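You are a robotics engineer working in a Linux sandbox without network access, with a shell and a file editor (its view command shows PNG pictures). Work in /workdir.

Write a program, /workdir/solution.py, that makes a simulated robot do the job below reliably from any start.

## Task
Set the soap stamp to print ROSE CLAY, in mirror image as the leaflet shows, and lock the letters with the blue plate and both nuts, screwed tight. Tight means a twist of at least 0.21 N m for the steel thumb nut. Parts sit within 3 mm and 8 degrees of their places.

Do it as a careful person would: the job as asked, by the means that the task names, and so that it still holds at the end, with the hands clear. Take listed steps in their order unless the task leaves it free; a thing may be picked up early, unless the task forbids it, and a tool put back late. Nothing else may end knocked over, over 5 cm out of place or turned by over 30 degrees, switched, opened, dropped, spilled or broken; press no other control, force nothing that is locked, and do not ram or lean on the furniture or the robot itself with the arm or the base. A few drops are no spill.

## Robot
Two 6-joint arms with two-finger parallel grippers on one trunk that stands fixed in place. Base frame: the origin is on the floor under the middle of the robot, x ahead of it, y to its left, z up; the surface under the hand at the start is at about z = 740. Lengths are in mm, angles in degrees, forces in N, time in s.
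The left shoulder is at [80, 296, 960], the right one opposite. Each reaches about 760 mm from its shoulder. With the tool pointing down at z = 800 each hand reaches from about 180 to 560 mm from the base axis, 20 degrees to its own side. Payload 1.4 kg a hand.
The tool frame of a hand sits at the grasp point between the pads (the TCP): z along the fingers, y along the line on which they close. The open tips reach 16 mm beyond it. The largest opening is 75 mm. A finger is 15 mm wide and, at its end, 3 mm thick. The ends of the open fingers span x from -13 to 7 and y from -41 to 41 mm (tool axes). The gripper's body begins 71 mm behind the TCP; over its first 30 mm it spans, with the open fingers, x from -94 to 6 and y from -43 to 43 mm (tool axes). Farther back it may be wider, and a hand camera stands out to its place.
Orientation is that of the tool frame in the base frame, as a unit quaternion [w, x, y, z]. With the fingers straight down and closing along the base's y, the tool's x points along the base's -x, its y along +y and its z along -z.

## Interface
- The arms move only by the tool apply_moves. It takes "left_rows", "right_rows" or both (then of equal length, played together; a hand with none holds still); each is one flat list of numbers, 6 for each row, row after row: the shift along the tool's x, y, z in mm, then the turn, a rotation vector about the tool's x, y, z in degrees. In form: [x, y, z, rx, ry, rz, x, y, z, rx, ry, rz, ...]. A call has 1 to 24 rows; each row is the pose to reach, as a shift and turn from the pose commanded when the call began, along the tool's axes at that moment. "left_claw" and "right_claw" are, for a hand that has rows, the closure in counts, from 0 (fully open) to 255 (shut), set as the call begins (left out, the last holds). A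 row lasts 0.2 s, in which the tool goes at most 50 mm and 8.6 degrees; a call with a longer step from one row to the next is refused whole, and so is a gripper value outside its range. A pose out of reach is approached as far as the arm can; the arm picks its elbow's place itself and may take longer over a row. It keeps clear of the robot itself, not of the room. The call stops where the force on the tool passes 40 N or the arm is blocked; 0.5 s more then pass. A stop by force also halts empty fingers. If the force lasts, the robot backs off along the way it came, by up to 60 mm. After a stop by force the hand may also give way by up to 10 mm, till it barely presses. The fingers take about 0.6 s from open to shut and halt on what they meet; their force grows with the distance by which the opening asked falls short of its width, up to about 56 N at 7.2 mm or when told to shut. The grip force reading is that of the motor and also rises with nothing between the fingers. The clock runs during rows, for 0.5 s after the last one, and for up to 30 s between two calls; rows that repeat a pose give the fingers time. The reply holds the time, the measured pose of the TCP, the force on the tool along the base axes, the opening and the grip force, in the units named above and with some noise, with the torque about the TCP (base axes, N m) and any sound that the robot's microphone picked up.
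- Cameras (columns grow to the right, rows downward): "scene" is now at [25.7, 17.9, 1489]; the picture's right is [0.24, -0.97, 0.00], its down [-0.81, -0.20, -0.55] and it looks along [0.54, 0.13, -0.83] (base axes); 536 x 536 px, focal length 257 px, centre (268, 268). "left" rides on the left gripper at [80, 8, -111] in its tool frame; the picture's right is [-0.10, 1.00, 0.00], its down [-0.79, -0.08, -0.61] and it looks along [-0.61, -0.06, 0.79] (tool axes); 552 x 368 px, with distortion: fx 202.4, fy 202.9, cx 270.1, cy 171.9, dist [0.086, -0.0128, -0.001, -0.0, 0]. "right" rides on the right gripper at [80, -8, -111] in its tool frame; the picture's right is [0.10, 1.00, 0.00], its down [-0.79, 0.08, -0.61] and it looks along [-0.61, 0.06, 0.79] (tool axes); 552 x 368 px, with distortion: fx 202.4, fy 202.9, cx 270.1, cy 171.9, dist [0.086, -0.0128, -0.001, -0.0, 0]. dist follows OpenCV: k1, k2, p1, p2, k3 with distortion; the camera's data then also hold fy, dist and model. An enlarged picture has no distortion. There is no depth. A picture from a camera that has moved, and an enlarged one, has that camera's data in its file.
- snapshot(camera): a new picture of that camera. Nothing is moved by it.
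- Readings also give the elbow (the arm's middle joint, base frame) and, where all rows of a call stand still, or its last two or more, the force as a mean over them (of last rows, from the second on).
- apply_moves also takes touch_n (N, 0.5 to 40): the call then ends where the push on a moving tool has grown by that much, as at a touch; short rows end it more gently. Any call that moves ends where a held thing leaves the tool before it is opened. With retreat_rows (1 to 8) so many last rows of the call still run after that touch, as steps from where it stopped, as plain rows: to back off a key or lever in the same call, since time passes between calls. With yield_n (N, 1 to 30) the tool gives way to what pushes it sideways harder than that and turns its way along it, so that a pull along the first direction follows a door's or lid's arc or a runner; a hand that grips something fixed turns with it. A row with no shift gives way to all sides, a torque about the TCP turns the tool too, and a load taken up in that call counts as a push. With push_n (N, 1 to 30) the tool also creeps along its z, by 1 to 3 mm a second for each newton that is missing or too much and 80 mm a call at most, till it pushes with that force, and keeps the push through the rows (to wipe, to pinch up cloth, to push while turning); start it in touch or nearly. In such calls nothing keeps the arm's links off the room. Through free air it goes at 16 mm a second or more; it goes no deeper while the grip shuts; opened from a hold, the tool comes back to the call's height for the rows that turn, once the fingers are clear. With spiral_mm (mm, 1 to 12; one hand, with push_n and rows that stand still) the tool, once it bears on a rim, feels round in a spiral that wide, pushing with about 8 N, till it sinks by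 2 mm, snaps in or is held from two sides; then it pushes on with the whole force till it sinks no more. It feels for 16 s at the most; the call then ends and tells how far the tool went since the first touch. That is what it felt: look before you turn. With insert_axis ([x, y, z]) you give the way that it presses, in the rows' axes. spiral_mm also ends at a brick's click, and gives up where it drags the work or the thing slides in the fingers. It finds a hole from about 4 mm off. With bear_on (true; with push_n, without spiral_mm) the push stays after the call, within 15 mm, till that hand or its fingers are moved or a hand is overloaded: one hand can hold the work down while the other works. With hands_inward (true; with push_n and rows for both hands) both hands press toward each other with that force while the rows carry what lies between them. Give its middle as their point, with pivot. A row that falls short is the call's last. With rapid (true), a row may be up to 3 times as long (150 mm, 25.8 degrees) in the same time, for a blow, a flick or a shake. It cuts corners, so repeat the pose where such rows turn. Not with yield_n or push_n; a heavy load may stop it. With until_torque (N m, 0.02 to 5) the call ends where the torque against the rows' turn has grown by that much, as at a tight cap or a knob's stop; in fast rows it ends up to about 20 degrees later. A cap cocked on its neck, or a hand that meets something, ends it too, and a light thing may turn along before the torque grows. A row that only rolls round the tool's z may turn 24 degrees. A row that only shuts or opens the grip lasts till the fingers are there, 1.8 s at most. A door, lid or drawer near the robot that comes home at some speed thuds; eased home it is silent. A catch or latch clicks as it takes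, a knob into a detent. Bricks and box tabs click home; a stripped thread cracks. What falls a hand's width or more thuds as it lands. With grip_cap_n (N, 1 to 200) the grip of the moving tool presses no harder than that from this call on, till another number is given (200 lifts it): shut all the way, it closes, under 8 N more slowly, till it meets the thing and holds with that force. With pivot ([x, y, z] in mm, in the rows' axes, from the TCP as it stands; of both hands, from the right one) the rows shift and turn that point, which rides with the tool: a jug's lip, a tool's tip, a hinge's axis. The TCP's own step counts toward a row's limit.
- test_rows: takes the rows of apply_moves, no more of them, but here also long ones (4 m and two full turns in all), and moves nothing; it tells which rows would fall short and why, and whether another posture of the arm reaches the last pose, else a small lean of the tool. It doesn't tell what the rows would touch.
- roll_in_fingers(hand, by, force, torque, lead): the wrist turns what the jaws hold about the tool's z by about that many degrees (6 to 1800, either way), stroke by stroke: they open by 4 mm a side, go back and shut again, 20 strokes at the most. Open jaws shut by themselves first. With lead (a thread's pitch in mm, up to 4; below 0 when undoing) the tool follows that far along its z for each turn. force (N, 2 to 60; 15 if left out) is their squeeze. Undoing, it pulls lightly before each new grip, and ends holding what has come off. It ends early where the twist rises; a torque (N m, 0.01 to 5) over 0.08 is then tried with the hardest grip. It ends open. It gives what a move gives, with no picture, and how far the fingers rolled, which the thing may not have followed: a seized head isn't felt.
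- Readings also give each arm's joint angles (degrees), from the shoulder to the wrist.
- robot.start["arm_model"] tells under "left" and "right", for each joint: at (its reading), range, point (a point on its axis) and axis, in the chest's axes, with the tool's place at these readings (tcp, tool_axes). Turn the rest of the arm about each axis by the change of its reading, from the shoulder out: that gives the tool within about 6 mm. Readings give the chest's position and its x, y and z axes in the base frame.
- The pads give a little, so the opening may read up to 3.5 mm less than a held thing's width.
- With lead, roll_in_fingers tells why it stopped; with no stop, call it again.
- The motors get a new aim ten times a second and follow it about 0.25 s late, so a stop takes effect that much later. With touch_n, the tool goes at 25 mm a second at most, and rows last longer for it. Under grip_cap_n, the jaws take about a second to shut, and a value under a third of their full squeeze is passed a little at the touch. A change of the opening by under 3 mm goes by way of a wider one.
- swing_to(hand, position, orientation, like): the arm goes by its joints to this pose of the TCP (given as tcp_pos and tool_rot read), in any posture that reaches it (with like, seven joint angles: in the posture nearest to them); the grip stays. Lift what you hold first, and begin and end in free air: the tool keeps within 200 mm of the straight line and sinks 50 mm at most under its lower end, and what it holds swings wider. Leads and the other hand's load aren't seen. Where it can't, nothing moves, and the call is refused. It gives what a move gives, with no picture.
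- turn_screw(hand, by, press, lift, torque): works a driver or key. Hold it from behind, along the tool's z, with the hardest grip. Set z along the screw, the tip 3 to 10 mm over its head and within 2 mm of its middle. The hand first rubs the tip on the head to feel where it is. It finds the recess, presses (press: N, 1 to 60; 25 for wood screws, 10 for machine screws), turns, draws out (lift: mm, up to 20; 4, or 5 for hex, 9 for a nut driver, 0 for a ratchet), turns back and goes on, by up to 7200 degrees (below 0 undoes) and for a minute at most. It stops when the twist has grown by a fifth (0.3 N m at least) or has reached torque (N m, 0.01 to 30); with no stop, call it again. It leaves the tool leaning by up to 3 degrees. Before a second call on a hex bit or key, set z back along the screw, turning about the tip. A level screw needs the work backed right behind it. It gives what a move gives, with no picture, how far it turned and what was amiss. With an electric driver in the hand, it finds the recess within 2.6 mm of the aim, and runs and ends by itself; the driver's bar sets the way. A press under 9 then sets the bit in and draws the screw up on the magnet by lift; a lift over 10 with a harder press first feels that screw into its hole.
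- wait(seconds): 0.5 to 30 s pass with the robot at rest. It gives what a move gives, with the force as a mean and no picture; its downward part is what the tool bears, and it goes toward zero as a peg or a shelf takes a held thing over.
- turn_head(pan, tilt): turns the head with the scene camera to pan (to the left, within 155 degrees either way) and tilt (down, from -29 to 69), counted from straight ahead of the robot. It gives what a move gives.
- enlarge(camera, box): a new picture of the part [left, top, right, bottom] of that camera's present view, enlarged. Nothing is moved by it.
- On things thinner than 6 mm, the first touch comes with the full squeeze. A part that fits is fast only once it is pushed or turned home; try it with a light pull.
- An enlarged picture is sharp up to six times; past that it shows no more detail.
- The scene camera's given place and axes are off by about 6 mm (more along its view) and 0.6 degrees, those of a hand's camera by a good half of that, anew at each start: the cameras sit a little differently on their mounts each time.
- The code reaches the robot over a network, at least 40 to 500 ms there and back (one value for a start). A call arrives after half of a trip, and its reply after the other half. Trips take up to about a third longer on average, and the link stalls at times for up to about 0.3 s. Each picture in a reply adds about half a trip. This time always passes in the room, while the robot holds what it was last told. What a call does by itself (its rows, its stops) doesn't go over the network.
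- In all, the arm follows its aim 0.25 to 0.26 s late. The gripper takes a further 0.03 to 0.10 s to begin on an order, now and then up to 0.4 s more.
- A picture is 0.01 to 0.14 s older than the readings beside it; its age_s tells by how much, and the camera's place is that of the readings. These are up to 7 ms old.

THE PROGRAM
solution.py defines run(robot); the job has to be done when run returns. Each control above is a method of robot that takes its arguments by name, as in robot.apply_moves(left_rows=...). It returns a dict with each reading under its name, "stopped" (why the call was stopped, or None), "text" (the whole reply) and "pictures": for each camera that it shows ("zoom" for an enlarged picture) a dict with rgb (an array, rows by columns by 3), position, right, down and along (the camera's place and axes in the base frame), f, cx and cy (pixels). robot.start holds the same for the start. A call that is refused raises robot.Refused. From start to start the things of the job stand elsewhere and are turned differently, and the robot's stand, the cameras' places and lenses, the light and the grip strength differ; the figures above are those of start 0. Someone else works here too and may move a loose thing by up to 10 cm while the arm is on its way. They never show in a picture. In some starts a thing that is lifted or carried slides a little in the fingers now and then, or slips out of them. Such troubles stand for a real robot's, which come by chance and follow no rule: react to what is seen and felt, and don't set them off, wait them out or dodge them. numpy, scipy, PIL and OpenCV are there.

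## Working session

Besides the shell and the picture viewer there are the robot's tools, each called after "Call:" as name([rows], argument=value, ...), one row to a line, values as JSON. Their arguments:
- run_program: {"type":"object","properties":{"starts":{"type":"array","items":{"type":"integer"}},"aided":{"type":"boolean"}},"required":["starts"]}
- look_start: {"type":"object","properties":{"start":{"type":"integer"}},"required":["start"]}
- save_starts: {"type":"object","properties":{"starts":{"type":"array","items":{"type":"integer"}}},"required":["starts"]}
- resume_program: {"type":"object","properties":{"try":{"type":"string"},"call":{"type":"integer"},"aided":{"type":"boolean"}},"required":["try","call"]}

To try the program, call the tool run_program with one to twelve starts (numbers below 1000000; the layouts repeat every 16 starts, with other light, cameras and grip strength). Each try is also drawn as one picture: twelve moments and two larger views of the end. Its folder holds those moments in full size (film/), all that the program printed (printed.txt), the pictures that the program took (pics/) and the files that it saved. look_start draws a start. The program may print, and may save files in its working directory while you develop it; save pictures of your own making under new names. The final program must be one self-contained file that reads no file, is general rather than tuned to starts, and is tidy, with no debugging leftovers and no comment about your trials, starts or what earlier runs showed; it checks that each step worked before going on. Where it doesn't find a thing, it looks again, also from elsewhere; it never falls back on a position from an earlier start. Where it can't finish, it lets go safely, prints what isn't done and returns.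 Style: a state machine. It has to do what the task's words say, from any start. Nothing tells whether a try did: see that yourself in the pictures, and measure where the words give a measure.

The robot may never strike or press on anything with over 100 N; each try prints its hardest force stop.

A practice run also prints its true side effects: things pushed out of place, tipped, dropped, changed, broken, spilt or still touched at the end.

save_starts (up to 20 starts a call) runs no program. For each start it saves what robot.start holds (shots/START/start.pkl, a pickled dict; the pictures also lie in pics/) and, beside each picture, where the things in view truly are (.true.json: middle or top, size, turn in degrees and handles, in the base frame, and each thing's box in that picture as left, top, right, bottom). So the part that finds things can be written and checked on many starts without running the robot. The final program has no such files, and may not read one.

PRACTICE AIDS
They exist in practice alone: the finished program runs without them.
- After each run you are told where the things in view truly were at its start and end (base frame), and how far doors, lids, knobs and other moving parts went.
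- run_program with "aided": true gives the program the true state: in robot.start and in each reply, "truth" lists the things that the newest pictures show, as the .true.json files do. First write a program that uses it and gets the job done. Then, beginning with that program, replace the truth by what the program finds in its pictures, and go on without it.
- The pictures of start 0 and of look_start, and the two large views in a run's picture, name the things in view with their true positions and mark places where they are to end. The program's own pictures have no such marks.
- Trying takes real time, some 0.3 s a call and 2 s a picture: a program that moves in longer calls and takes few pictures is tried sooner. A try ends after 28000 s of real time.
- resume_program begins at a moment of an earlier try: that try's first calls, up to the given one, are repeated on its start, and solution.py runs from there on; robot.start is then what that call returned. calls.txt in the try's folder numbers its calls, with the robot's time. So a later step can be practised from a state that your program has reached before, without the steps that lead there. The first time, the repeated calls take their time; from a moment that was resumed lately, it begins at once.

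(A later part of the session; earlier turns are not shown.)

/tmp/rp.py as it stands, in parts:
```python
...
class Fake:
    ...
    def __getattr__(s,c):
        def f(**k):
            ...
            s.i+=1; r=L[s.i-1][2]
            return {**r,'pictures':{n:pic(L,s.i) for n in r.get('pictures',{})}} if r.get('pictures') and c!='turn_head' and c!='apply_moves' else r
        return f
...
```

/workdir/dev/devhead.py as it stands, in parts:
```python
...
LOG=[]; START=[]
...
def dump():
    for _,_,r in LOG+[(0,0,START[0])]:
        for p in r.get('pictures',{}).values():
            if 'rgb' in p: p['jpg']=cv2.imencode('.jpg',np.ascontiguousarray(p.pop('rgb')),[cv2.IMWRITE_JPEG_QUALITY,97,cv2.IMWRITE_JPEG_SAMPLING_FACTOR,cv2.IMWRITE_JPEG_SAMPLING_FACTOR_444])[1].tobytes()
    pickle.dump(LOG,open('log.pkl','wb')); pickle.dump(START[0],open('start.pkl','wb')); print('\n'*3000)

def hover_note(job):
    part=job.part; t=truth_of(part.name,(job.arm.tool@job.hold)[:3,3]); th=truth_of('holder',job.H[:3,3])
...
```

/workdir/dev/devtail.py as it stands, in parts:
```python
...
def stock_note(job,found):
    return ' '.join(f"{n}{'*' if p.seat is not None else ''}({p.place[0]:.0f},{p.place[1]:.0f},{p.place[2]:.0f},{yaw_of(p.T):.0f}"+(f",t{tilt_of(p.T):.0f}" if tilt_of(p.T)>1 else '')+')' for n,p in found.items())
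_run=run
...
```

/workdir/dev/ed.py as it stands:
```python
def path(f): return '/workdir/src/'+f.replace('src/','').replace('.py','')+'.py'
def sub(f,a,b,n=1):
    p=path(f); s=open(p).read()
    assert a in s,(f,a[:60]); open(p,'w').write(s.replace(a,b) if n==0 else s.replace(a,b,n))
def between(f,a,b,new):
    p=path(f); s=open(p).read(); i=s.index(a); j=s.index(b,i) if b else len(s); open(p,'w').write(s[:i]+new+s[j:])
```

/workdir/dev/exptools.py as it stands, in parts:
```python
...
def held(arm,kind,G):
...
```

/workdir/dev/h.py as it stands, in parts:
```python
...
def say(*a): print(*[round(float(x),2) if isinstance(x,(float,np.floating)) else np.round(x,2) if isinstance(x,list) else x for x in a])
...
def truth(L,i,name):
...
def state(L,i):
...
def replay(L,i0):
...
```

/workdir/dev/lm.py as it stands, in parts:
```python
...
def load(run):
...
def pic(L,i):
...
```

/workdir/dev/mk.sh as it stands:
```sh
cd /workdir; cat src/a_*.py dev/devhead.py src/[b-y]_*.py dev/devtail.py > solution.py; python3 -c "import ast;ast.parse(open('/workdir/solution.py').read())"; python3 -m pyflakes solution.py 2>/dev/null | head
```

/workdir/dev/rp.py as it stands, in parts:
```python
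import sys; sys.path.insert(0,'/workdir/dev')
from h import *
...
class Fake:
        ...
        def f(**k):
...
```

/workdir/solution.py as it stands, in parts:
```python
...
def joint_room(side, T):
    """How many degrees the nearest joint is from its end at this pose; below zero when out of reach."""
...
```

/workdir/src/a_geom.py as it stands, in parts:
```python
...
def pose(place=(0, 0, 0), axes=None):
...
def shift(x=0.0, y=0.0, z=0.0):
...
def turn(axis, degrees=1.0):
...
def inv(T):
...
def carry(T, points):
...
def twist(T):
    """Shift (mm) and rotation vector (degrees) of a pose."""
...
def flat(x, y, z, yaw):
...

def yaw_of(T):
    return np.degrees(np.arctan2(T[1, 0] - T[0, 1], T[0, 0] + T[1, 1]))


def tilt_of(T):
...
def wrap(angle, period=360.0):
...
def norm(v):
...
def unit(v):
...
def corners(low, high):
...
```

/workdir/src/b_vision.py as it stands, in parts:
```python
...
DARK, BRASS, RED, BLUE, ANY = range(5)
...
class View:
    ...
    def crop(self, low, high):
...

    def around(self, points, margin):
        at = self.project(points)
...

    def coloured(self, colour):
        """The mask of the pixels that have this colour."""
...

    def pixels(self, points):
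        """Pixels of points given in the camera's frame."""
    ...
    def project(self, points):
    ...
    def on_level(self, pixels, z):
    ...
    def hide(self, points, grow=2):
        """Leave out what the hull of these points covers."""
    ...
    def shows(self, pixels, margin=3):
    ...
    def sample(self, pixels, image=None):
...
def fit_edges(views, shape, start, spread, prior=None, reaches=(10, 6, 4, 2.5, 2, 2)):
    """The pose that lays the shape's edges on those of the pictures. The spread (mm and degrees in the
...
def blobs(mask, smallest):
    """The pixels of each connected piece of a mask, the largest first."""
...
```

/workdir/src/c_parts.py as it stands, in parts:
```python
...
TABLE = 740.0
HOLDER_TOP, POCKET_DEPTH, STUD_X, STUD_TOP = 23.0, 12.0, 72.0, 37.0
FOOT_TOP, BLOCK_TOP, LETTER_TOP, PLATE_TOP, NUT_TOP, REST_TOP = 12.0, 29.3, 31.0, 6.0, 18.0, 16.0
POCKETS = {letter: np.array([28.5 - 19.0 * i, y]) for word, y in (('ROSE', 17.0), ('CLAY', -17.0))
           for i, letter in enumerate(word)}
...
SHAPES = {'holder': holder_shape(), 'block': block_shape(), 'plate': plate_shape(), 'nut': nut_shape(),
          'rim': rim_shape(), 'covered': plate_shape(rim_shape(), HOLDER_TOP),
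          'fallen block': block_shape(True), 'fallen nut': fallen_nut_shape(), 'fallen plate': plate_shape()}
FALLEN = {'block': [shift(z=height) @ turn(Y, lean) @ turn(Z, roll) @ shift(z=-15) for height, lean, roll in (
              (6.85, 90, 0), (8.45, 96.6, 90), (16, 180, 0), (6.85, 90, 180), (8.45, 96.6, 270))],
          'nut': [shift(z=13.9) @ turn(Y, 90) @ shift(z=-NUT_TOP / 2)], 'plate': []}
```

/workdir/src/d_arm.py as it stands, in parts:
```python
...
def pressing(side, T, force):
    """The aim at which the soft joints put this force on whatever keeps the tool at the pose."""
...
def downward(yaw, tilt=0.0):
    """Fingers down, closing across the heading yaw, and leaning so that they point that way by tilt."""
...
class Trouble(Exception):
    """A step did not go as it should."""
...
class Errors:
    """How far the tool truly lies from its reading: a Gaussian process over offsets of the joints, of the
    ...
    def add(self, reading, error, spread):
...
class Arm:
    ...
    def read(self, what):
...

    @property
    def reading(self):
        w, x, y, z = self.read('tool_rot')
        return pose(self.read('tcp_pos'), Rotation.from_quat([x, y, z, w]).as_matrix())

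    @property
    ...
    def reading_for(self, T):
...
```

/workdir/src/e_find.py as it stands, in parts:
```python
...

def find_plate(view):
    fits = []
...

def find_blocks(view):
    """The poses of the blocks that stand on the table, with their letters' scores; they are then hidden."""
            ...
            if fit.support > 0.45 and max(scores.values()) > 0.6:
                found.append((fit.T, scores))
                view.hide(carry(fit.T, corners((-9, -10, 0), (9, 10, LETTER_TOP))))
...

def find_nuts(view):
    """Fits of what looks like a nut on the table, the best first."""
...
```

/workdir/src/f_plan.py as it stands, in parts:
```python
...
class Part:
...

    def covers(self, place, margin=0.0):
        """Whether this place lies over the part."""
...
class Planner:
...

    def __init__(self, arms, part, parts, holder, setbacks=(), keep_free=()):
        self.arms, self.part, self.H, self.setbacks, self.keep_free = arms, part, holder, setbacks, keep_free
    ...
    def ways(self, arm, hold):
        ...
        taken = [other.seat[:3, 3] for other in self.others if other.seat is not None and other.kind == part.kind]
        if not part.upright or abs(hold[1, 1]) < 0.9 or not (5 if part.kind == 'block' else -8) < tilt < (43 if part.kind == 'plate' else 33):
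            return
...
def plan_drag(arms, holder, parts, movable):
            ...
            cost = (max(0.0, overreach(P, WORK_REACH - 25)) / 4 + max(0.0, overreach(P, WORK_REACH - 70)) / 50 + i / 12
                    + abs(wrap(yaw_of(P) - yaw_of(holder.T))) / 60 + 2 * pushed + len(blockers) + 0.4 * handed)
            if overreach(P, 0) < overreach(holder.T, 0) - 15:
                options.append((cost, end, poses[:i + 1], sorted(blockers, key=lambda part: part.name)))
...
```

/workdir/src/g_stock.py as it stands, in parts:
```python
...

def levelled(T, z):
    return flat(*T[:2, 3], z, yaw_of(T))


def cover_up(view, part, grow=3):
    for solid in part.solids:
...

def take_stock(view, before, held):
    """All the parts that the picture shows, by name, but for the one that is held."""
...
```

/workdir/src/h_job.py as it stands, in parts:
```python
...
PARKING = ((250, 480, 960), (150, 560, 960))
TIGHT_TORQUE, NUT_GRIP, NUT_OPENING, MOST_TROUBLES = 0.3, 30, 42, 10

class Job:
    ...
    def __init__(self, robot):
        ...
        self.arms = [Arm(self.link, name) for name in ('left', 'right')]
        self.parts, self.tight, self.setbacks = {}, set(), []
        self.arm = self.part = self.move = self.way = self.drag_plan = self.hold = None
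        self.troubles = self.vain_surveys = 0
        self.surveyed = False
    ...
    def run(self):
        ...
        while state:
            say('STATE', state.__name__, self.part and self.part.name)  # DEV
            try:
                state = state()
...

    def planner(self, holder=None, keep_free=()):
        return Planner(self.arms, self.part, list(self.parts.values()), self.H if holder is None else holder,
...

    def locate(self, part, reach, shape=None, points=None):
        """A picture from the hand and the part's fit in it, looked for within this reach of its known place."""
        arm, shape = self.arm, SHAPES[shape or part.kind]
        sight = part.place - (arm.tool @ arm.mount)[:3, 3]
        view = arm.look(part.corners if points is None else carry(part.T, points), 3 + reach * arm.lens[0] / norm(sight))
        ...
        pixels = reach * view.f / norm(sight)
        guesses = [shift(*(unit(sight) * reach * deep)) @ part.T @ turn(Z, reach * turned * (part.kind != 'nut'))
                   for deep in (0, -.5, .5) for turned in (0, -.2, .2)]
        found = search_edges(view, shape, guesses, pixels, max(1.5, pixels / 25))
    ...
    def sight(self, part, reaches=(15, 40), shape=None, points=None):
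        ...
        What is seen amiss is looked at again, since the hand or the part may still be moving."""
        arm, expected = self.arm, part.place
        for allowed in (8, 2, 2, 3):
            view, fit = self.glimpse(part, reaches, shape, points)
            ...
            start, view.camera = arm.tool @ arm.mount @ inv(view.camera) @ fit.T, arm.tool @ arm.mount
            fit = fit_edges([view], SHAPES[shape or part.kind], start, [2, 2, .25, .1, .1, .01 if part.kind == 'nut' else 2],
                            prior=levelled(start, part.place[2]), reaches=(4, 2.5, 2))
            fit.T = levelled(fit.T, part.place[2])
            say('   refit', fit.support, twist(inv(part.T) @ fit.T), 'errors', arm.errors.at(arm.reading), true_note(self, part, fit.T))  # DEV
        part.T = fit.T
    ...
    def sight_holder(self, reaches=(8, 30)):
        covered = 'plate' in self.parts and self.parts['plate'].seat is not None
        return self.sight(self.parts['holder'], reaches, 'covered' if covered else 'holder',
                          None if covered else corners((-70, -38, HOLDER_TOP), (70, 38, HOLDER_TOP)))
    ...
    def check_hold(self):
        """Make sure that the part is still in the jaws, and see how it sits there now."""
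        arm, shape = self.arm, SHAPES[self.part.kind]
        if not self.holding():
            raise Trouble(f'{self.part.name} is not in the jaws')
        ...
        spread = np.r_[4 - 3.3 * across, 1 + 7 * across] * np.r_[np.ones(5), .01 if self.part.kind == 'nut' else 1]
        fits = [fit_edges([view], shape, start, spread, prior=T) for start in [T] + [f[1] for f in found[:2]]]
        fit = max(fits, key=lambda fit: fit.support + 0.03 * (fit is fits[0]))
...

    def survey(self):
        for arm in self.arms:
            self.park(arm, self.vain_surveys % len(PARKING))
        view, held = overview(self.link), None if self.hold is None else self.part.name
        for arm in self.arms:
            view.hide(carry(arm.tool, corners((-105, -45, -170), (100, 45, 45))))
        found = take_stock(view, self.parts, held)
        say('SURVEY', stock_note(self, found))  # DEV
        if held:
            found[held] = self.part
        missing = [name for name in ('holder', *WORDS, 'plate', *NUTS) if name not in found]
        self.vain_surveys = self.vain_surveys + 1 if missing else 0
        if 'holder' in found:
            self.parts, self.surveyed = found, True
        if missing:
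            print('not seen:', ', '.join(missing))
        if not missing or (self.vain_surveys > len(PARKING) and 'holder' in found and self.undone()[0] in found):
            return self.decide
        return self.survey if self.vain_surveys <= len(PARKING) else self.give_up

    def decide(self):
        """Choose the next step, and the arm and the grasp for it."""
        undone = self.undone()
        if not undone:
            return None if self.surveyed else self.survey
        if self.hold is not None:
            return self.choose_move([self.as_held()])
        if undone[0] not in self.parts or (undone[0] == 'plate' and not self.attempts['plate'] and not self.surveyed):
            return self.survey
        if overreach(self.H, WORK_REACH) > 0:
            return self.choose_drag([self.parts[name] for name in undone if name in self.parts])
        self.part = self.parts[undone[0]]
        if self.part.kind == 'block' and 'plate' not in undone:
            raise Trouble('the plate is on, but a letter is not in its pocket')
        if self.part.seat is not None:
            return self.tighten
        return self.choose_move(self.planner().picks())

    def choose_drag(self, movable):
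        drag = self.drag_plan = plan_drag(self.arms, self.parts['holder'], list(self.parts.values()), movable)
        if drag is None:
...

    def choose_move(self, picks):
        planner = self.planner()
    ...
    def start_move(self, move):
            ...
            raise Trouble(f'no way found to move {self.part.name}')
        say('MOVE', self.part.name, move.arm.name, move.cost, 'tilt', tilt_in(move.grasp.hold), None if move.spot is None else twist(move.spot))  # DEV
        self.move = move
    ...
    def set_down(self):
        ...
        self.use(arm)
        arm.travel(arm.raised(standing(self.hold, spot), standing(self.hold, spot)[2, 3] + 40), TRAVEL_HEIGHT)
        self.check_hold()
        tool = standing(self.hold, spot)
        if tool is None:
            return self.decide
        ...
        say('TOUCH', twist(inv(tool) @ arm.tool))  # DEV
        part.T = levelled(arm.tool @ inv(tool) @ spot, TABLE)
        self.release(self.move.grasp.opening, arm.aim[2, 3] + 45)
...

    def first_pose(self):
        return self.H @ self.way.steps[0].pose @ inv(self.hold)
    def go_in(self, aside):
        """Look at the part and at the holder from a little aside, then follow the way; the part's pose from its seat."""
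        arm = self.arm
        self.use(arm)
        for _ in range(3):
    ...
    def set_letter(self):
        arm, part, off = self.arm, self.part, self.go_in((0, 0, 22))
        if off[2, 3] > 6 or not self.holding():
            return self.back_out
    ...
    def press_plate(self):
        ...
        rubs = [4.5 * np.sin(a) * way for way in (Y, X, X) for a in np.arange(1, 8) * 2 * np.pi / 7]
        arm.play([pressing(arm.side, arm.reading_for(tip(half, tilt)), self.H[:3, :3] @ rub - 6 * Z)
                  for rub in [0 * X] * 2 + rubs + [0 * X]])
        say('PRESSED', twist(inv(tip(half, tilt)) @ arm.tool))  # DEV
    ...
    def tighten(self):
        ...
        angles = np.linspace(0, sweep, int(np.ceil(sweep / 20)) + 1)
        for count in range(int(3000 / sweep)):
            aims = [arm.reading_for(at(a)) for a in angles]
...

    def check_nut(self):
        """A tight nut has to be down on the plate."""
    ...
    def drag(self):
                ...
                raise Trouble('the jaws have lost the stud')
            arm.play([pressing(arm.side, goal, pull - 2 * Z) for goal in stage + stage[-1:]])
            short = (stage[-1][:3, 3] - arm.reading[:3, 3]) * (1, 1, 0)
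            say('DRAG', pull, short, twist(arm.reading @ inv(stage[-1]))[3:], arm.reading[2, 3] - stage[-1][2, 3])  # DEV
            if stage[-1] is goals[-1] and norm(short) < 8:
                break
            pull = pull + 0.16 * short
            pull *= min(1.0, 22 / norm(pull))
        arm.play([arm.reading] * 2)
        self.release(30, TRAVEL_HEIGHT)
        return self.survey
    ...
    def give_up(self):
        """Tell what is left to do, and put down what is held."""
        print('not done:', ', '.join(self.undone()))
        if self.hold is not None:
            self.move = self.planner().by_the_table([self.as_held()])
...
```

```bash
cd /workdir; cat > /tmp/e.py <<'EOF'
import sys; sys.path.insert(0,'/workdir/dev')
from ed import *
sub('f_plan',"        if not part.upright or abs(hold[1, 1])","        if abs(hold[1, 1])")
sub('b_vision',"    def around(self, points, margin):",'''    def copy(self):
        return self.crop((0, 0), self.size)

    def around(self, points, margin):''')
sub('b_vision',"    def pixels(self, points):",'''    def unlike_ground(self):
        """The mask of the pixels that differ from what is commonest round them."""
        rgb = cv2.GaussianBlur(self.rgb, (0, 0), 1.5)
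        ground = cv2.medianBlur((100 * rgb).clip(0, 255).astype(np.uint8), 141) / 100
        change = np.log((rgb + 0.05) / (ground + 0.05))
        mask = (np.hypot(change.mean(2), 3 * (change[..., 0] - change[..., 2])) > 0.25) & (self.free > 0)
        return cv2.morphologyEx(mask.astype(np.uint8), cv2.MORPH_CLOSE, np.ones((7, 7), np.uint8))

    def pixels(self, points):''')
between('e_find',"def find_plate(view):","def find_blocks(view):",'''def find_plate(view, H):
    fits = []
    for pixels in blobs(view.coloured(BLUE), 2000)[:4]:
        middle, length, heading = footprint(view, pixels, TABLE + REST_TOP + PLATE_TOP)
        if length > 120 and in_area(middle):
            guesses = [flat(*middle, TABLE + REST_TOP, heading + d) for d in (-4, 0, 4)]
            if norm(middle - H[:2, 3]) < 15:
                view, guesses = view.copy(), guesses + [H @ shift(z=HOLDER_TOP)]
                for x in (STUD_X, -STUD_X):
                    view.hide(carry(H, corners((x - 13, -13, HOLDER_TOP), (x + 13, 13, HOLDER_TOP + 26))))
            fits.append(best_fit(view, SHAPES['plate'], guesses, 30, [8, 8, 20, 3, 3, 5], keep=4))
    return max(fits, key=lambda fit: fit.support, default=None)


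''')
sub('e_find',"found.append((fit.T, scores))","found.append((levelled(fit.T, TABLE), scores))")
between('e_find',"def find_nuts(view):",None,'''def find_nuts(view, level):
    """Fits of what looks like a nut that lies flat on this level, the best first."""
    x, y = np.meshgrid(*(np.arange(*ends) for ends in AREA.T), indexing='ij')
    at = view.project(np.dstack([x, y, 0 * x + level + NUT_TOP]))
    plan = np.log(cv2.GaussianBlur(view.sample(at), (0, 0), 0.8) + 0.1)
    slopes, free = np.gradient(plan, axis=(0, 1)), view.shows(at)
    rings = np.zeros((2,) + x.shape, np.float32)
    for a in np.radians(np.arange(0, 360, 15)):
        across = free * norm(slopes[0] * np.cos(a) + slopes[1] * np.sin(a))
        for ring, radius in zip(rings, (13.7, 4.4)):
            ring += np.roll(across / (across + 0.12), [-round(radius * np.cos(a)), -round(radius * np.sin(a))], (0, 1))
    score, fits = rings.prod(0), []
    for _ in range(8):
        i, j = np.unravel_index(score.argmax(), score.shape)
        fit = fit_edges([view], SHAPES['nut'], shift(x[i, j], y[i, j], level), [3, 3, .3, .2, .2, .01], reaches=(3, 2, 2))
        fits += [(score[i, j] * fit.support, fit)] if fit.support > 0.82 and fit.count > 30 else []
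        score[np.hypot(x - x[i, j], y - y[i, j]) < 20] = 0
    return [fit for _, fit in sorted(fits, key=lambda f: -f[0])]


def find_strays(view, kind, supports):
    """Fits of the blocks or nuts that lie anyhow, on the table or on one of the supports; the best first."""
    found = []
    for pixels in blobs(view.coloured(BRASS) if kind == 'block' else view.unlike_ground(), 250)[:12]:
        level = max([TABLE] + [part.top for part in supports if part.covers(view.on_level(pixels, part.top + 8).mean(0))])
        middle = view.on_level(pixels, level + 9).mean(0)
        if in_area(middle) and len(pixels) < 7000:
            postures = FALLEN[kind][:3] + [np.eye(4)] * (kind == 'block')
            fits = [best_fit(view, SHAPES['fallen ' + kind], [flat(*middle[:2], level, yaw) @ posture for yaw in range(0, 360, 15)],
                             16, [3, 3, 3, 6, 6, 6], keep=4) for posture in postures]
            say('   stray', kind, middle, [fit.support for fit in fits])  # DEV
            found += [max(fits, key=lambda fit: fit.support)]
    return sorted((fit for fit in found if fit.support > 0.55), key=lambda fit: -fit.support)
''')
sub('a_geom',"def yaw_of(T):",'''def levelled(T, z):
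    return flat(*T[:2, 3], z, yaw_of(T))


def yaw_of(T):''')
between('g_stock',"def levelled(T, z):","def cover_up","")
sub('f_plan',"    def covers(self, place",'''    @property
    def top(self):
        return self.place[2] + SOLIDS[self.kind][0][-1, 2]

    def covers(self, place''')
between('g_stock',"def take_stock(view, before, held):",None,'''def plate_and_rest(view, H, before):
    fit = find_plate(view, H)
    if fit is None or fit.support < 0.45:
        return []
    plate, off = Part('plate', 'plate', fit.T), inv(H) @ resting(view, fit.T, shift(z=TABLE + HOLDER_TOP))
    say('   plate', fit.support, twist(inv(H) @ fit.T), twist(off))  # DEV
    if norm(off[:2, 3]) < 3 and abs(wrap(yaw_of(off), 180)) < 3 and tilt_of(off) < 4 and plate.top < TABLE + 39:
        return [Part('plate', 'plate', H @ seats(plate)[0], seats(plate)[0])]
    if tilt_of(fit.T) > 3 or plate.top > TABLE + 30 or norm(off[:2, 3]) < 50:
        return [plate]
    by_rest = 'rest' not in before or norm(before['rest'].place[:2] - fit.T[:2, 3]) < 25
    level = TABLE + REST_TOP * (by_rest and fit.T[2, 3] > TABLE + 3)
    plate.T = levelled(resting(view, fit.T, shift(z=level)), level)
    return [plate] + [Part('rest', 'rest', levelled(plate.T, TABLE))] * (level > TABLE)


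def pocketed(view, H):
    """The blocks that stand in pockets. Only those in their own, the right way round, have a seat."""
    for letter in WORDS:
        seat = seats(Part(letter, 'block', H))[0]
        scores = read_letter(view, H @ seat, 2)
        (other, quarter), best = max(scores.items(), key=lambda item: item[1])
        turned = H @ seat @ turn(Z, 90 * quarter)
        if scores[letter, 0] > max(0.6, best - 0.07) and pale_strokes(view, H @ seat, letter):
            yield Part(letter, 'block', H @ seat, seat)
        elif best > 0.8 and quarter % 2 == 0 and pale_strokes(view, turned, other):
            yield Part(other, 'block', turned)


def loose_parts(view, known, held):
    """The blocks and nuts that the picture shows besides the known parts and the held one."""
    def wanted(names):
        return [name for name in names if name != held and name not in known and name not in found]

    def note(new):
        for part in list(new):
            found[part.name] = part
            cover_up(view, part)
            cover_up(bare, part)

    found, view, bare = {}, view.copy(), view.copy()
    supports = [part for part in known.values() if part.kind in ('holder', 'plate')]
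    for part in known.values():
        cover_up(bare, part)
        if part not in supports:
            cover_up(view, part)
    note(name_blocks(find_blocks(bare.copy()), wanted(WORDS + SPARE_LETTERS)))
    if wanted(NUTS):
        note(Part(name, 'nut', levelled(fit.T, TABLE)) for name, fit in zip(wanted(NUTS), find_nuts(bare, TABLE)))
    if wanted(WORDS):
        strays = [fit.T for fit in find_strays(view, 'block', supports)]
        note(name_blocks([(T, read_letter(view, T)) for T in strays if tilt_of(T) < 25], wanted(WORDS + SPARE_LETTERS)))
        note(Part(name, 'block', T) for name, T in zip(wanted(WORDS + SPARE_LETTERS), [T for T in strays if tilt_of(T) >= 25]))
    for support in supports:
        fits = [fit for fit in find_nuts(view, support.top) if support.covers(fit.T[:3, 3])] if wanted(NUTS) else []
        note(Part(name, 'nut', fit.T) for name, fit in zip(wanted(NUTS), fits))
    if wanted(NUTS):
        note(Part(name, 'nut', fit.T) for name, fit in zip(wanted(NUTS), find_strays(bare, 'nut', [])))
    return found


def take_stock(view, before, held):
    """All the parts that the picture shows, by name, but for the one that is held. What the plate hides or
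    the nuts lock, and the spare letters if they are not seen, are taken to be where they were."""
    fit = find_holder(view, [before['holder'].T] if 'holder' in before else [])
    if fit is None or fit.support < 0.45:
        return {}
    view.camera = shift(z=TABLE - fit.T[2, 3]) @ view.camera
    H = levelled(fit.T, TABLE)
    parts = {'holder': Part('holder', 'holder', H), **{name: before[name] for name in ('rest',) if name in before}}

    def keep(kinds):
        parts.update({name: Part(name, part.kind, H @ part.seat, part.seat) for name, part in before.items()
                      if part.kind in kinds and part.seat is not None})

    if any(part.kind == 'nut' and part.seat is not None for part in before.values()):
        keep(['plate'])
    elif held != 'plate':
        parts.update({part.name: part for part in plate_and_rest(view, H, before)})
    parts.update({part.name: part for part in sorted(pocketed(view, H), key=lambda part: part.seat is not None)
                  if part.name != held})
    plate = parts.get('plate')
    if plate is not None and plate.top > TABLE + 24 and any(plate.covers(carry(H, (*at, 0)), 20) for at in POCKETS.values()):
        keep(['block'])
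    if plate is not None and plate.seat is not None:
        found = [(seated_nut(view, H, seat), seat) for seat in seats(Part('nut', 'nut', H))]
        parts.update({name: Part(name, 'nut', T, seat) for name, (T, seat) in
                      zip([name for name in NUTS if name != held], [pair for pair in found if pair[0] is not None])})
    parts.update(loose_parts(view, parts, held))
    return {**{name: before[name] for name in SPARE_LETTERS if name in before}, **parts}
''')
EOF
python3 /tmp/e.py; cat > /tmp/t.py <<'EOF'
import sys,time; sys.path.insert(0,'/workdir/dev')
from rp import *
import h
def ov(run,end):
    L=load(run); i0=max(i for i in range(1,end+1) if L[i-1][0]=='turn_head')
    return L,overview(replay(L,i0))
for run,end in (('023_start22',95),('022_start10',124),('023_start17',346),('023_start28',215)):
    L,v=ov(run,end); t0=time.time(); P=take_stock(v,{},None); print(run,f'{time.time()-t0:.1f}s',h.stock_note(None,P))
    for n,p in P.items():
        if not p.upright: t=truth(L,end,f'letter {n.lower()} block'); print(n,carry(p.T,(0,0,15.5)),p.T[:3,2],t)
EOF
python3 /tmp/t.py
```

```text
   plate 0.99 [ 150.63 -231.18   12.57    0.94   -0.03   91.22] [ 143.06 -232.13   23.      0.94   -0.03   91.22]Traceback (most recent call last):
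  File "/tmp/t.py", line 8, in <module>
    L,v=ov(run,end); t0=time.time(); P=take_stock(v,{},None); print(run,f'{time.time()-t0:.1f}s',h.stock_note(None,P))
                                       ~~~~~~~~~~^^^^^^^^^^^
  File "/workdir/src/g_stock.py", line 119, in take_stock
    parts.update({part.name: part for part in plate_and_rest(view, H, before)})
                                              ~~~~~~~~~~~~~~^^^^^^^^^^^^^^^^^
  File "/workdir/src/g_stock.py", line 54, in plate_and_rest
    return [plate] + [Part('rest', 'rest', levelled(plate.T, TABLE))] * (level > TABLE)
                     ~~~~~~~~~~~~~~~~~~~~~~~~~~~~~~~~~~~~~~~~~~~~~~~~~^~~~~~~~~~~~~~~~~
TypeError: can't multiply sequence by non-int of type 'numpy.bool'
```

```bash
cd /workdir; python3 - <<'EOF'
import sys; sys.path.insert(0,'/workdir/dev')
from ed import *
sub('g_stock',"    return [plate] + [Part('rest', 'rest', levelled(plate.T, TABLE))] * (level > TABLE)","    return [plate, Part('rest', 'rest', levelled(plate.T, TABLE))] if level > TABLE else [plate]")
EOF
python3 /tmp/t.py | cut -c1-420
```

```text
   plate 0.99 [ 150.63 -231.18   12.57    0.94   -0.03   91.22] [ 143.06 -232.13   23.      0.94   -0.03   91.22]
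   stray block [611.58 268.62 749.  ] [0.99 0.82 0.8  0.84]
023_start22 3.4s holder(460,216,740,-12,t0) plate(556,-41,756,79,t0) rest(556,-41,740,79,t0) R*(491,227,751,-12,t0) K(467,357,740,-87,t0) A(618,439,740,16,t0) T(597,356,740,-86,t0) E(381,306,740,-26,t0) S(643,-142,740,81,t0) C(302,186,740,-36,t0) Y(401,2,740,-103,t0) L(324,47,740,114,t0) nut 1(349,-43,740,0,t0) nut 2(466,72,740,-0,t0) O(601,264,746,25,t90)
O [615.19 270.28 746.39] [ 0.9   0.43 -0.  ] {'name': 'letter o block', 'centre': [617.0, 259.0, 747.0], 'size': [14.0, 18.0, 31.0], 'yaw': 120.0, 'tilt': 90, 'foot_top_z': [740.0, 754.0]}
   plate 0.99 [-322.17  143.59   16.66    0.52   -0.25  -62.11] [-317.15  145.41   23.      0.52   -0.25  -62.11]
   stray block [354.49  51.68 749.  ] [0.83 0.98 0.64 0.63]
022_start10 3.0s holder(426,174,740,149,t0) plate(626,-117,756,86,t0) rest(626,-117,740,86,t0) R*(393,174,751,149,t0) O*(409,164,751,149,t0) K(467,343,740,-90,t0) T(597,343,740,-89,t0) Y(574,217,740,-136,t0) C(430,316,740,149,t0) E(475,261,740,-82,t0) A(588,379,740,133,t0) L(348,118,740,82,t0) nut 1(477,-159,740,0,t0) nut 2(332,-107,740,0,t0) S(362,38,750,-154,t98)
S [354.58  52.05 747.93] [-0.45  0.88 -0.14] {'name': 'letter s block', 'centre': [355.0, 56.0, 749.0], 'size': [14.0, 18.0, 31.0], 'yaw': 27.0, 'tilt': 97, 'foot_top_z': [738.0, 759.0]}
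   plate 0.64 [-4.55 -4.36 13.17  1.51  1.66 -0.54] [-0.8  -1.19 23.    1.51  1.66 -0.54]
   stud 72.0 0.83 0.0 [ 0.51 -0.14  0.38]
   stud -72.0 0.72 0.0 [ 0.11 -0.23  0.94]
023_start17 1.1s holder(363,145,740,162,t0) plate*(363,145,763,162,t0) R*(331,137,751,162,t0) O*(349,131,751,162,t0) S*(367,125,751,162,t0) E*(385,120,751,162,t0) C*(341,169,751,162,t0) L*(359,164,751,162,t0) A*(377,158,751,162,t0) Y*(395,152,751,162,t0) nut 1*(294,167,769,162,t0) nut 2*(431,123,770,162,t0) K(469,342,740,-89,t0) T(599,343,740,-87,t0)
   plate 0.97 [ 146.02 -241.85   12.53    0.1    -0.05   72.36] [ 140.   -235.94   23.      0.1    -0.05   72.36]
023_start28 1.7s holder(346,-20,740,27,t0) plate(584,-168,756,100,t0) rest(584,-168,740,100,t0) L(346,-40,751,27,t0) R*(364,8,751,27,t0) O*(347,-1,751,27,t0) S*(330,-10,751,27,t0) E*(313,-18,751,27,t0) C*(379,-22,751,27,t0) Y(354,-199,740,-1,t0) K(468,256,740,-89,t0) A(459,-161,740,-19,t0) T(599,257,740,-89,t0) nut 1(461,-105,740,0,t0) nut 2(445,-324,740,0,t0)
```

```bash
cd /workdir; cat > /tmp/e.py <<'EOF'
import sys; sys.path.insert(0,'/workdir/dev')
from ed import *
J='h_job'
sub(J,"NUT_OPENING, MOST_TROUBLES = 0.3, 30, 42, 10","NUT_OPENING = 0.3, 30, 42\nMOST_TROUBLES, MOST_ATTEMPTS, MOST_VAIN_LOOKS = 12, 12, 5")
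sub(J,"self.parts, self.tight, self.setbacks = {}, set(), []","self.parts, self.snug, self.tight, self.setbacks = {}, set(), set(), []")
sub(J,"self.troubles = self.vain_surveys = 0","self.troubles = self.vain_looks = 0")
sub(J,"            say('STATE', state.__name__, self.part and self.part.name)  # DEV\n","            say('STATE', state.__name__, self.part and self.part.name); snap(self, state)  # DEV\n")
sub(J,"    def planner(self, holder=None",'''    def missing(self):
        return [name for name in ('holder', *WORDS, 'plate', *NUTS) if name not in self.parts]

    def strays(self):
        """The loose parts that lie on the holder, the highest first."""
        loose = [part for part in self.parts.values() if part.seat is None and part.kind in GRIPS
                 and part.corners[:, 2].min() > TABLE + 6 and self.parts['holder'].covers(part.corners.mean(0), 4)]
        return sorted(loose, key=lambda part: -part.corners[:, 2].max())

    def due(self):
        """The parts whose turn it is, in the order in which they are best taken."""
        undone = self.undone()
        names = [name for name in undone if name in WORDS] or (['plate'] if 'plate' in undone else undone)
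        return [self.parts[name] for name in names if name in self.parts]

    def planner(self, holder=None''')
sub(J,"        arm, shape = self.arm, SHAPES[shape or part.kind]\n","        arm = self.arm\n")
sub(J,"def locate(self, part, reach, shape=None, points=None):","def locate(self, part, reach, shape, points):")
sub(J,"        arm, expected = self.arm, part.place\n","        arm, expected, shape = self.arm, part.place, shape or part.shape\n")
sub(J,"fit_edges([view], SHAPES[shape or part.kind], start,","fit_edges([view], shape, start,")
sub(J,"reaches, 'covered' if covered else 'holder',","reaches, SHAPES['covered' if covered else 'holder'],")
sub(J,"        arm, shape = self.arm, SHAPES[self.part.kind]\n","        arm, shape = self.arm, self.part.shape\n")
sub(J,"        guesses = [shift(*(unit(sight) * reach * deep)) @ part.T @ turn(Z, reach * turned * (part.kind != 'nut'))\n","        turnable = part.kind != 'nut' or not part.upright\n        guesses = [shift(*(unit(sight) * reach * deep)) @ about(part.place, turn(Z, reach * turned * turnable)) @ part.T\n")
between(J,"    def survey(self):","    def choose_drag(",'''    def survey(self):
        """Take stock of the table with the scene camera, the hands out of its way."""
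        for arm in self.arms:
            self.park(arm, self.vain_looks % len(PARKING))
        view, held = overview(self.link), None if self.hold is None else self.part.name
        for arm in self.arms:
            view.hide(carry(arm.tool, corners((-105, -45, -170), (100, 45, 45))))
        found = take_stock(view, self.parts, held)
        say('SURVEY', stock_note(self, found))  # DEV
        self.parts, self.surveyed = {**found, held: self.part} if held else found or self.parts, True
        if found and not self.missing():
            self.vain_looks = 0
            return self.decide
        print('not seen:', ', '.join(self.missing() if found else ['holder']))
        self.vain_looks += 1
        if not found:
            return self.survey if self.vain_looks < MOST_VAIN_LOOKS else self.give_up
        return self.decide if held else self.survey if self.vain_looks % 2 else self.search

    def search(self):
        """Look over the table with the hands' cameras for what the scene camera does not show."""
        for (x, tilt), y in itertools.product(((290, 0), (470, 10), (650, 30)), (410, 80, -250)):
            if set(self.missing()) <= {'plate'}:
                break
            arm = self.arms[y < 0]
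            self.use(arm)
            tool = shift(x + 30, y, TABLE) @ downward(0, tilt) @ shift(z=-190)
            arm.travel(arm.raised(tool, 0), TRAVEL_HEIGHT, opening=0)
            view = arm.look(corners((x - 100, y - 170, TABLE), (x + 100, y + 170, TABLE)))
            self.parts.update(loose_parts(view, self.parts, None))
            say('SEARCH', x, y, view.f, self.missing())  # DEV
        return self.decide

    def decide(self):
        """Choose the next step, and the arm and the grasp for it."""
        if not self.undone():
            return self.withdraw
        if self.hold is not None:
            return self.start_move(self.plan_move([self.as_held()]))
        if overreach(self.H, WORK_REACH) > 0 and not self.strays():
            return self.choose_drag([self.parts[name] for name in self.undone() if name in self.parts])
        if not self.due() and not self.strays():
            return self.survey if self.vain_looks < MOST_VAIN_LOOKS else self.give_up
        for self.part in self.strays() or self.due():
            if self.part.kind == 'plate' and not (self.attempts['plate'] or self.surveyed):
                return self.survey
            if self.part.kind == 'block' and 'plate' not in self.undone():
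                self.parts['plate'].seat = None
                return self.decide
            if self.part.seat is not None:
                return self.tighten
            move = self.plan_move(self.planner().picks())
            if move.arm:
                break
        return self.start_move(move)

''')
between(J,"    def choose_move(self, picks):","        say('MOVE'",'''    def plan_move(self, picks):
        """To its place on the holder if the part's turn has come, else to the table."""
        others = [part for part in self.strays() if part is not self.part]
        ready = self.part in self.due() and self.part.upright and not others and overreach(self.H, WORK_REACH) <= 0
        return self.planner().best(picks) if ready else self.planner().by_the_table(picks)

    def start_move(self, move):
        self.attempts[self.part.name] += 1
        if move.arm is None or self.attempts[self.part.name] > MOST_ATTEMPTS:
            raise Trouble(f'no way found to move {self.part.name}')
''')
between(J,"        arm.travel(arm.raised(standing(self.hold, spot)","        if tool is None:",'''        tool = setting(part.kind, self.hold, spot)
        if tool is not None:
            arm.travel(arm.raised(tool, tool[2, 3] + 40), TRAVEL_HEIGHT)
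            self.check_hold()
            tool = setting(part.kind, self.hold, spot)
''')
between(J,"        part.T = levelled(arm.tool @ inv(tool) @ spot, TABLE)","    def first_pose",'''        fallen, part.T = not part.upright, levelled(arm.tool @ inv(tool) @ shift(*spot[:3, 3]), spot[2, 3]) @ pose(axes=spot[:3, :3])
        self.release(self.move.grasp.opening, arm.aim[2, 3] + 45)
        if fallen:
            return self.survey
        self.sight(part)
        return self.decide

''')
sub(J,"        if off[2, 3] > 6 or not self.holding():","        if off[2, 3] > 6 or norm(off[:2, 3]) > 9 or not self.holding():")
sub(J,"        arm.play([pressing(arm.side, arm.reading_for(tip(half, tilt)), self.H[:3, :3] @ rub - 6 * Z)\n                  for rub in [0 * X] * 2 + rubs + [0 * X]])",
"        forces = [down * Z for down in (1.5, 0, -1.5, -3, -4.5)] + [self.H[:3, :3] @ rub - 6 * Z for rub in rubs]\n        arm.play([pressing(arm.side, arm.reading_for(tip(half, tilt)), force) for force in forces])")
between(J,"        for count in range(int(3000 / sweep)):","    def check_nut",'''        aims, stud = [arm.reading_for(at(a)) for a in angles], part.seat[0, 3]
        for _ in range(int(3000 / sweep)):
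            if stud in self.snug:
                if self.takes_torque():
                    self.release(NUT_OPENING, arm.aim[2, 3] + 45)
                    return self.check_nut
                self.snug.remove(stud)
            else:
                reply = arm.play([aims[0]] * 4 + aims[1:], 0, rapid=True, grip_cap_n=NUT_GRIP, until_torque=TIGHT_TORQUE)
                say('STROKE', arm.read('wrist_torque'), twist(inv(self.H @ part.seat) @ arm.tool @ hold))  # DEV
                if reply['stopped']:
                    self.snug.add(stud)
                elif not self.holding():
                    raise Trouble('the jaws have lost the nut')
            self.tight.clear()
            turned = (start - yaw_of(arm.aim @ hold) + 30) % 360 - 30
            back = [aim for aim, a in zip(aims, angles) if a < turned - 2][::-1] or aims[:1]
            arm.play([arm.aim] * 2 + back + aims[:1], NUT_OPENING, rapid=True)
        raise Trouble('the nut does not get tight')

    def takes_torque(self):
        """Twist a little, slowly and with the hardest grip, and tell whether the nut stands against it."""
        arm, axis = self.arm, self.part.place
        arm.play([arm.aim] * 4, 0, grip_cap_n=200)
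        for aim in [about(axis, turn(Z, -angle)) @ arm.reading for angle in (4.5, 7, 9.5)]:
            arm.play([aim] * 3)
            say('TWIST', arm.read('wrist_torque'))  # DEV
            if not self.holding():
                raise Trouble('the jaws have lost the nut')
            if arm.read('wrist_torque')[2] > 0.4:
                return True
        return False

''')
sub(J,"            arm.play([pressing(arm.side, goal, pull - 2 * Z) for goal in stage + stage[-1:]])\n","""            try:
                arm.play([pressing(arm.side, goal, pull - 2 * Z) for goal in stage + stage[-1:]])
            except Trouble:  # the soft arm has given all that it can; the survey tells how far the holder came
                break
""")
sub(J,"        arm.play([arm.reading] * 2)\n        self.release(30, TRAVEL_HEIGHT)","        self.release(30, TRAVEL_HEIGHT)")
sub(J,"        print('not done:', ', '.join(self.undone()))\n","        print('not done:', ', '.join(self.undone()))\n")
EOF
python3 /tmp/e.py; cat >> dev/devhead.py <<'EOF'
SNAPS=[]
def snap(job,state):
    P=lambda p:None if p is None else (p.name,p.kind,p.T,p.seat)
    SNAPS.append(dict(call=len(LOG),state=state.__name__,parts=[P(p) for p in job.parts.values()],part=P(job.part),hold=job.hold,arm=job.arm and job.arm.name,
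        setbacks=[(a.name,T) for a,T in job.setbacks],tight=set(job.tight),
        arms=[dict(name=a.name,side=a.side,lens=a.lens,mount=a.mount,white=a.white,aim=a.aim,errors=dict(vars(a.errors))) for a in job.arms]))
EOF
sed -i "s/pickle.dump(LOG,open('log.pkl','wb'));/pickle.dump(LOG,open('log.pkl','wb')); pickle.dump(SNAPS,open('snaps.pkl','wb'));/" dev/devhead.py
cat > dev/rp.py <<'EOF'
import sys; sys.path.insert(0,'/workdir/dev')
from h import *
import h as _h, pickle
for n in ('hover_note','true_note','snap'): setattr(_h,n,lambda *a:'')
stock_note=_h.stock_note=lambda job,found:' '.join(f"{n}{'*' if p.seat is not None else ''}({p.place[0]:.0f},{p.place[1]:.0f},{p.place[2]:.0f},{yaw_of(p.T):.0f}"+(f",t{tilt_of(p.T):.0f}" if tilt_of(p.T)>1 else '')+')' for n,p in found.items())
def ov(L,end):
    return overview(replay(L,max(i for i in range(1,end+1) if L[i-1][0]=='turn_head')))
class FakeLink:
    def __init__(s,L,i): s.L,s.i,s.readings=L,i,state(L,i+1)
    def __call__(s,c,**k):
        assert s.L[s.i][0]==c,(s.i,c,s.L[s.i][0]); s.i+=1; r=s.L[s.i-1][2]
        if 'clock' in r: s.readings=r
        return {**r,'pictures':{n:pic(s.L,s.i) for n in r.get('pictures',{})}}
def restore(run,call,st=None):
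    L=load(run); S=[s for s in pickle.load(open(glob.glob(f'/workdir/runs/{run}*/snaps.pkl')[0],'rb')) if s['call']<=call and st in (None,s['state'])][-1]
    job=Job.__new__(Job); job.link=FakeLink(L,S['call']); job.arms=[]
    for d in S['arms']:
        a=Arm.__new__(Arm); vars(a).update(d); a.errors=Errors(a.side); vars(a.errors).update(d['errors']); a.link=job.link; a.adrift=False; a.parked_at=None; a.fingers_found=True; job.arms.append(a)
    N={a.name:a for a in job.arms}; job.parts={p[0]:Part(*p) for p in S['parts']}; job.part=S['part'] and job.parts.get(S['part'][0],Part(*S['part']))
    job.arm=N.get(S['arm']); job.hold=S['hold']; job.setbacks=[(N[n],T) for n,T in S['setbacks']]; job.tight=S['tight']; job.snug=set(); job.attempts=collections.Counter(); job.surveyed=True; job.vain_looks=0
    print('restored',S['call'],S['state']); return job
EOF
sh dev/mk.sh; time python3 dev/dry.py 2>&1 | cut -c1-330
```

```text
0 5s DRAGl200/52c0.9 R:lt20(0.1) O:lt56>T(4.0) O:lt20(0.1) S:lt30>T(3.2) S:lt20(0.1) E:lt20>T(2.8) E:lt20(0.1) C:lt10w24(3.4) L:lt20(0.1) A:lt20(0.1) Y:lt56>T(4.1) Y:lt20(0.2) plate:rt10o2>T(3.0) plate:lt0o0(0.4) nut 1:lt10(0.0) nut 2:lt10(0.0)
1 5s R:lt40>T(3.4) R:lt20(0.1) O:lt20(0.1) S:lt20(0.1) E:lt20(0.1) C:lt10w-12(1.0) L:lt40>T(4.1) L:lt20(0.1) A:lt20(0.1) Y:lt30(0.5) plate:rt10o2>T(3.0) plate:lt0o0(0.4) nut 1:lt40>T(3.6) nut 1:lt10(0.0) nut 2:rt40>T(3.6) nut 2:lt10(0.0)
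2 4s L:lt20>T(0.5) DRAGl260/-84c1.4 R:rt20(0.1) S:rt20(0.1) E:lt30w12(1.0) C:lt20>T(2.8) C:lt20(0.1) L:lt20(0.1) A:lt20(0.1) Y:lt56w12>T(4.4) Y:lt20(0.1) plate:rt0o-0(1.4) nut 1:rt40>T(3.7) nut 1:lt10(0.0) nut 2:rt10>T(4.6) nut 2:lt0(2.4)
3 3s A:lt20>T(0.6) DRAGl140/20c0.5 R:lt10(0.4) O:lt30w12(1.4) S:lt20(0.1) E:rt56>T(4.4) E:lt20(0.1) C:lt30w-24(2.8) L:lt20w12(0.6) A:lt20(0.1) Y:lt20(2.2) plate:lt20o-4(1.7) nut 1:lt10(0.0) nut 2:lt48>T(3.8) nut 2:lt10(0.0)
4 5s A:lt20>T(0.6) nut 1:lt10>T(0.5) DRAGl270/6c1.0 R:lt20>T(2.8) R:lt20(0.1) O:lt20(0.1) S:lt30(0.5) E:lt10w-12(2.2) C:lt20>T(2.8) C:lt20(0.1) L:lt20>T(2.8) L:lt20(0.1) A:lt20(0.1) Y:rt30(0.5) plate:rt0o0(0.4) nut 1:lt10(0.0) nut 2:lt0(2.4)
5 4s R:lt30(0.5) O:lt30w12(1.9) S:lt20(0.1) E:lt30(0.5) C:lt30(0.5) L:lt20>T(3.1) L:rt20(0.1) A:lt20>T(2.8) A:lt20(0.1) Y:lt20>T(2.8) Y:lt20(0.1) plate:rt40w-9o32(4.2) nut 1:lt10(0.0) nut 2:rt10(0.0)
6 6s R:lt20>T(0.6) DRAGl100/-1c0.5 R:lt20(0.1) O:lt20(0.4) S:rt40>T(3.6) S:lt20(0.1) E:lt20(0.1) C:lt20(0.1) L:lt20>T(2.7) L:lt20(0.1) A:lt30(0.5) Y:lt20(0.1) plate:rt30o6>T(3.7) plate:lt0o-0(0.4) nut 1:lt10(0.0) nut 2:lt10(0.0)
7 4s R:lt30w-12(2.3) O:rt20(0.1) S:rt48w12>T(4.1) S:lt20(0.1) E:lt20(0.1) C:lt10(1.7) L:rt30>T(3.1) L:lt20(0.1) A:lt20(0.1) Y:lt30>T(3.1) Y:rt20(0.1) plate:rt10o2(0.5) nut 1:lt10(0.0) nut 2:lt0(0.4)
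8 3s R:lt48>T(3.9) R:rt20(0.1) O:lt20>T(2.8) O:rt20(0.1) S:rt30(0.5) C:lt20>T(2.9) C:rt20(0.1) L:rt20(0.1) A:lt20>T(2.8) A:rt20(0.1) plate:rt0w-9o-0(1.6) nut 1:rt10(0.0) nut 2:rt20(1.2)
9 8s E:lt20>T(0.6) L:lt20>T(0.6) DRAGl170/-37c0.5 R:lt48>T(3.8) R:lt20(0.1) O:lt48>T(3.9) O:lt10(0.3) S:rt40>T(3.7) S:lt20(0.1) E:lt20(0.1) C:lt20(0.1) L:lt20(0.1) A:lt20(0.1) Y:lt20w-12(0.8) plate:rt10o2>T(3.1) plate:lt0o-0(0.4) nut 1:lt10(0.0) nut 2:lt10(0.0)
10 5s DRAGl160/3c0.5 R:lt20(0.1) O:lt30(0.5) S:lt56w-12>T(4.4) S:lt20(0.1) E:lt10(0.4) C:lt20(0.5) L:lt20(0.1) A:lt20(0.4) Y:lt20(0.1) plate:rt48w-18o8>T(5.1) plate:lt0o0(0.4) nut 1:lt10(0.0) nut 2:rt10>T(2.7) nut 2:lt10(0.0)
11 6s DRAGl170/12c0.5 R:lt20(0.1) S:lt20(0.1) E:rt20>T(5.9) E:lt10(4.3) C:rt56w-12>T(4.3) C:lt20(0.1) L:lt20(0.1) A:lt20>T(5.7) A:lt20(4.1) Y:rt20(4.1) plate:rt30w18o19(4.5) nut 1:rt30(2.8) nut 2:rt0(2.4)
12 7s Y:rt20>T(0.5) DRAGl240/-58c1.0 R:lt20(0.1) O:lt56>T(4.0) O:lt20(0.1) S:rt20>T(3.0) S:lt10(0.3) E:lt40>T(3.7) E:lt10(0.4) C:lt20(0.1) L:lt56>T(4.0) L:rt20(0.1) A:rt10(0.3) Y:rt20>T(3.6) Y:lt10(1.2) plate:rt30w-18o-19(4.3) nut 1:rt10(0.0) nut 2:rt0(2.4)
13 6s R:lt10w24(3.1) O:lt48>T(3.7) O:lt20(0.1) S:lt20(0.1) E:lt20(0.1) C:lt10(0.3) L:lt20w12(0.7) A:lt20(0.1) Y:lt56>T(4.0) Y:lt20(0.1) plate:lt40w9o-7>T(4.2) plate:rt0o-0(0.4) nut 1:rt10(0.0) nut 2:lt10>T(8.2) nut 2:rt0(7.4)
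14 5s DRAGr100/-40c0.5 R:lt20(0.1) O:lt40>T(3.4) O:rt20(0.1) S:rt30(0.5) E:lt40>T(3.6) E:rt10(0.3) C:lt56>T(4.0) C:lt20(0.1) L:lt20(0.1) A:lt20(0.1) Y:rt20(0.1) plate:rt0o0(0.5) nut 1:rt40>T(3.7) nut 1:rt10(0.0) nut 2:lt30(2.3)
15 5s nut 2:lt10>T(0.3) DRAGl210/-26c0.5 R:lt40w12>T(3.9) R:lt20(0.2) O:lt20(0.1) S:lt48>T(3.7) S:lt20(0.1) E:lt20(0.1) C:lt48>T(4.2) C:lt20(0.1) L:lt20(0.1) A:lt20(0.1) Y:lt10w12(2.4) plate:rt30w-9o6(2.7) nut 1:lt10(0.0) nut 2:lt0(1.4)
real	1m23.021s
user	1m21.069s
sys	0m0.080s
```

```bash
cd /workdir; python3 - <<'EOF'
import sys; sys.path.insert(0,'/workdir/dev')
from ed import *
sub('f_plan',"+ 2 * pushed + len(blockers) + 0.4 * handed)","+ 2 * pushed + len(blockers) + 0.4 * handed\n                    + max(0.0, 275 - carry(P, SOLIDS['holder'][0])[:, 0].min()) / 15)")
EOF
python3 dev/dry.py 2 4 11 12 15 | cut -c1-300
cat > dev/drops.py <<'EOF'

MOST_TROUBLES=30
_deliver=Job.deliver; DROPPED=set()
def deliver(self):
    rng=np.random.default_rng(int(abs(self.part.place[0])*1000)); name=self.part.name; arm=self.arm
    if name not in DROPPED and name in ('R','S','C','Y','plate','nut 1','nut 2'):
        DROPPED.add(name)
        goal=self.H[:3,3] if self.move.spot is None else self.move.spot[:3,3]
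        share=rng.choice([0,.3,.6,.9])*(name!='plate' or .6)
        T=shift(*((goal-arm.tool[:3,3])*(share,share,0)))@arm.tool
        if joint_room(arm.side,T)>3: arm.travel(T,TRAVEL_HEIGHT)
        arm.play([arm.aim]*3,75); say('DROP',name,share)
        raise Trouble('dropped on purpose')
    return _deliver(self)
Job.deliver=deliver
EOF
sh dev/mk.sh; cat dev/drops.py >> solution.py
```

```text
2 7s DRAGl210/64c0.5 R:rt20>T(2.8) R:lt20(0.1) S:lt30(0.5) E:lt20>T(2.8) E:lt20(0.1) C:lt20(0.1) L:lt20>T(2.7) L:lt20(0.1) A:lt20(0.3) Y:lt56w12>T(4.4) Y:lt20(0.1) plate:rt20o4>T(3.5) plate:lt0o0(0.4) nut 1:rt40>T(3.6) nut 1:lt10(0.0) nut 2:rt10>T(2.7) nut 2:lt10(0.0)
4 6s A:lt20>T(0.6) nut 1:lt10>T(0.4) DRAGl240/-4c1.0 R:lt20>T(2.7) R:lt20(0.1) O:lt20(0.1) S:lt30(0.5) E:lt10w-12(2.2) C:lt20>T(2.8) C:lt20(0.1) L:lt20>T(2.8) L:lt20(0.1) A:lt20(0.1) Y:rt30(0.5) plate:rt10o2(0.5) nut 1:lt10(0.0) nut 2:lt10(0.0)
11 5s DRAGl150/28c0.5 R:lt20(0.1) S:lt20(0.1) E:rt20>T(2.8) E:lt20(0.1) C:rt56w-12>T(4.3) C:lt20(0.1) L:lt20(0.1) A:lt30w24(3.4) Y:rt20(0.1) plate:rt30w18o-6(3.9) nut 1:rt30(3.2) nut 2:rt10(0.0)
12 7s R:lt20>T(0.4) DRAGl210/-72c1.0 R:lt20(0.1) O:lt56>T(3.9) O:lt20(0.1) S:rt10(0.3) E:lt40>T(3.6) E:lt10(0.3) C:lt20(0.1) L:lt56>T(3.9) L:lt20(0.1) A:rt20(0.1) Y:rt10(0.3) plate:rt30w-18o6(3.7) nut 1:rt10(0.0) nut 2:lt30(1.5)
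15 3s DRAGl150/-46c0.5 R:lt40w12>T(3.9) R:lt20(0.2) O:lt20(0.1) S:lt48>T(3.7) S:lt20(0.1) E:lt20(0.1) C:lt48>T(4.2) C:lt20(0.1) L:lt20(0.1) A:lt20(0.1) Y:lt10w12(2.4) plate:rt30o30(2.9) nut 1:lt10(0.0) nut 2:lt10(0.0)
```

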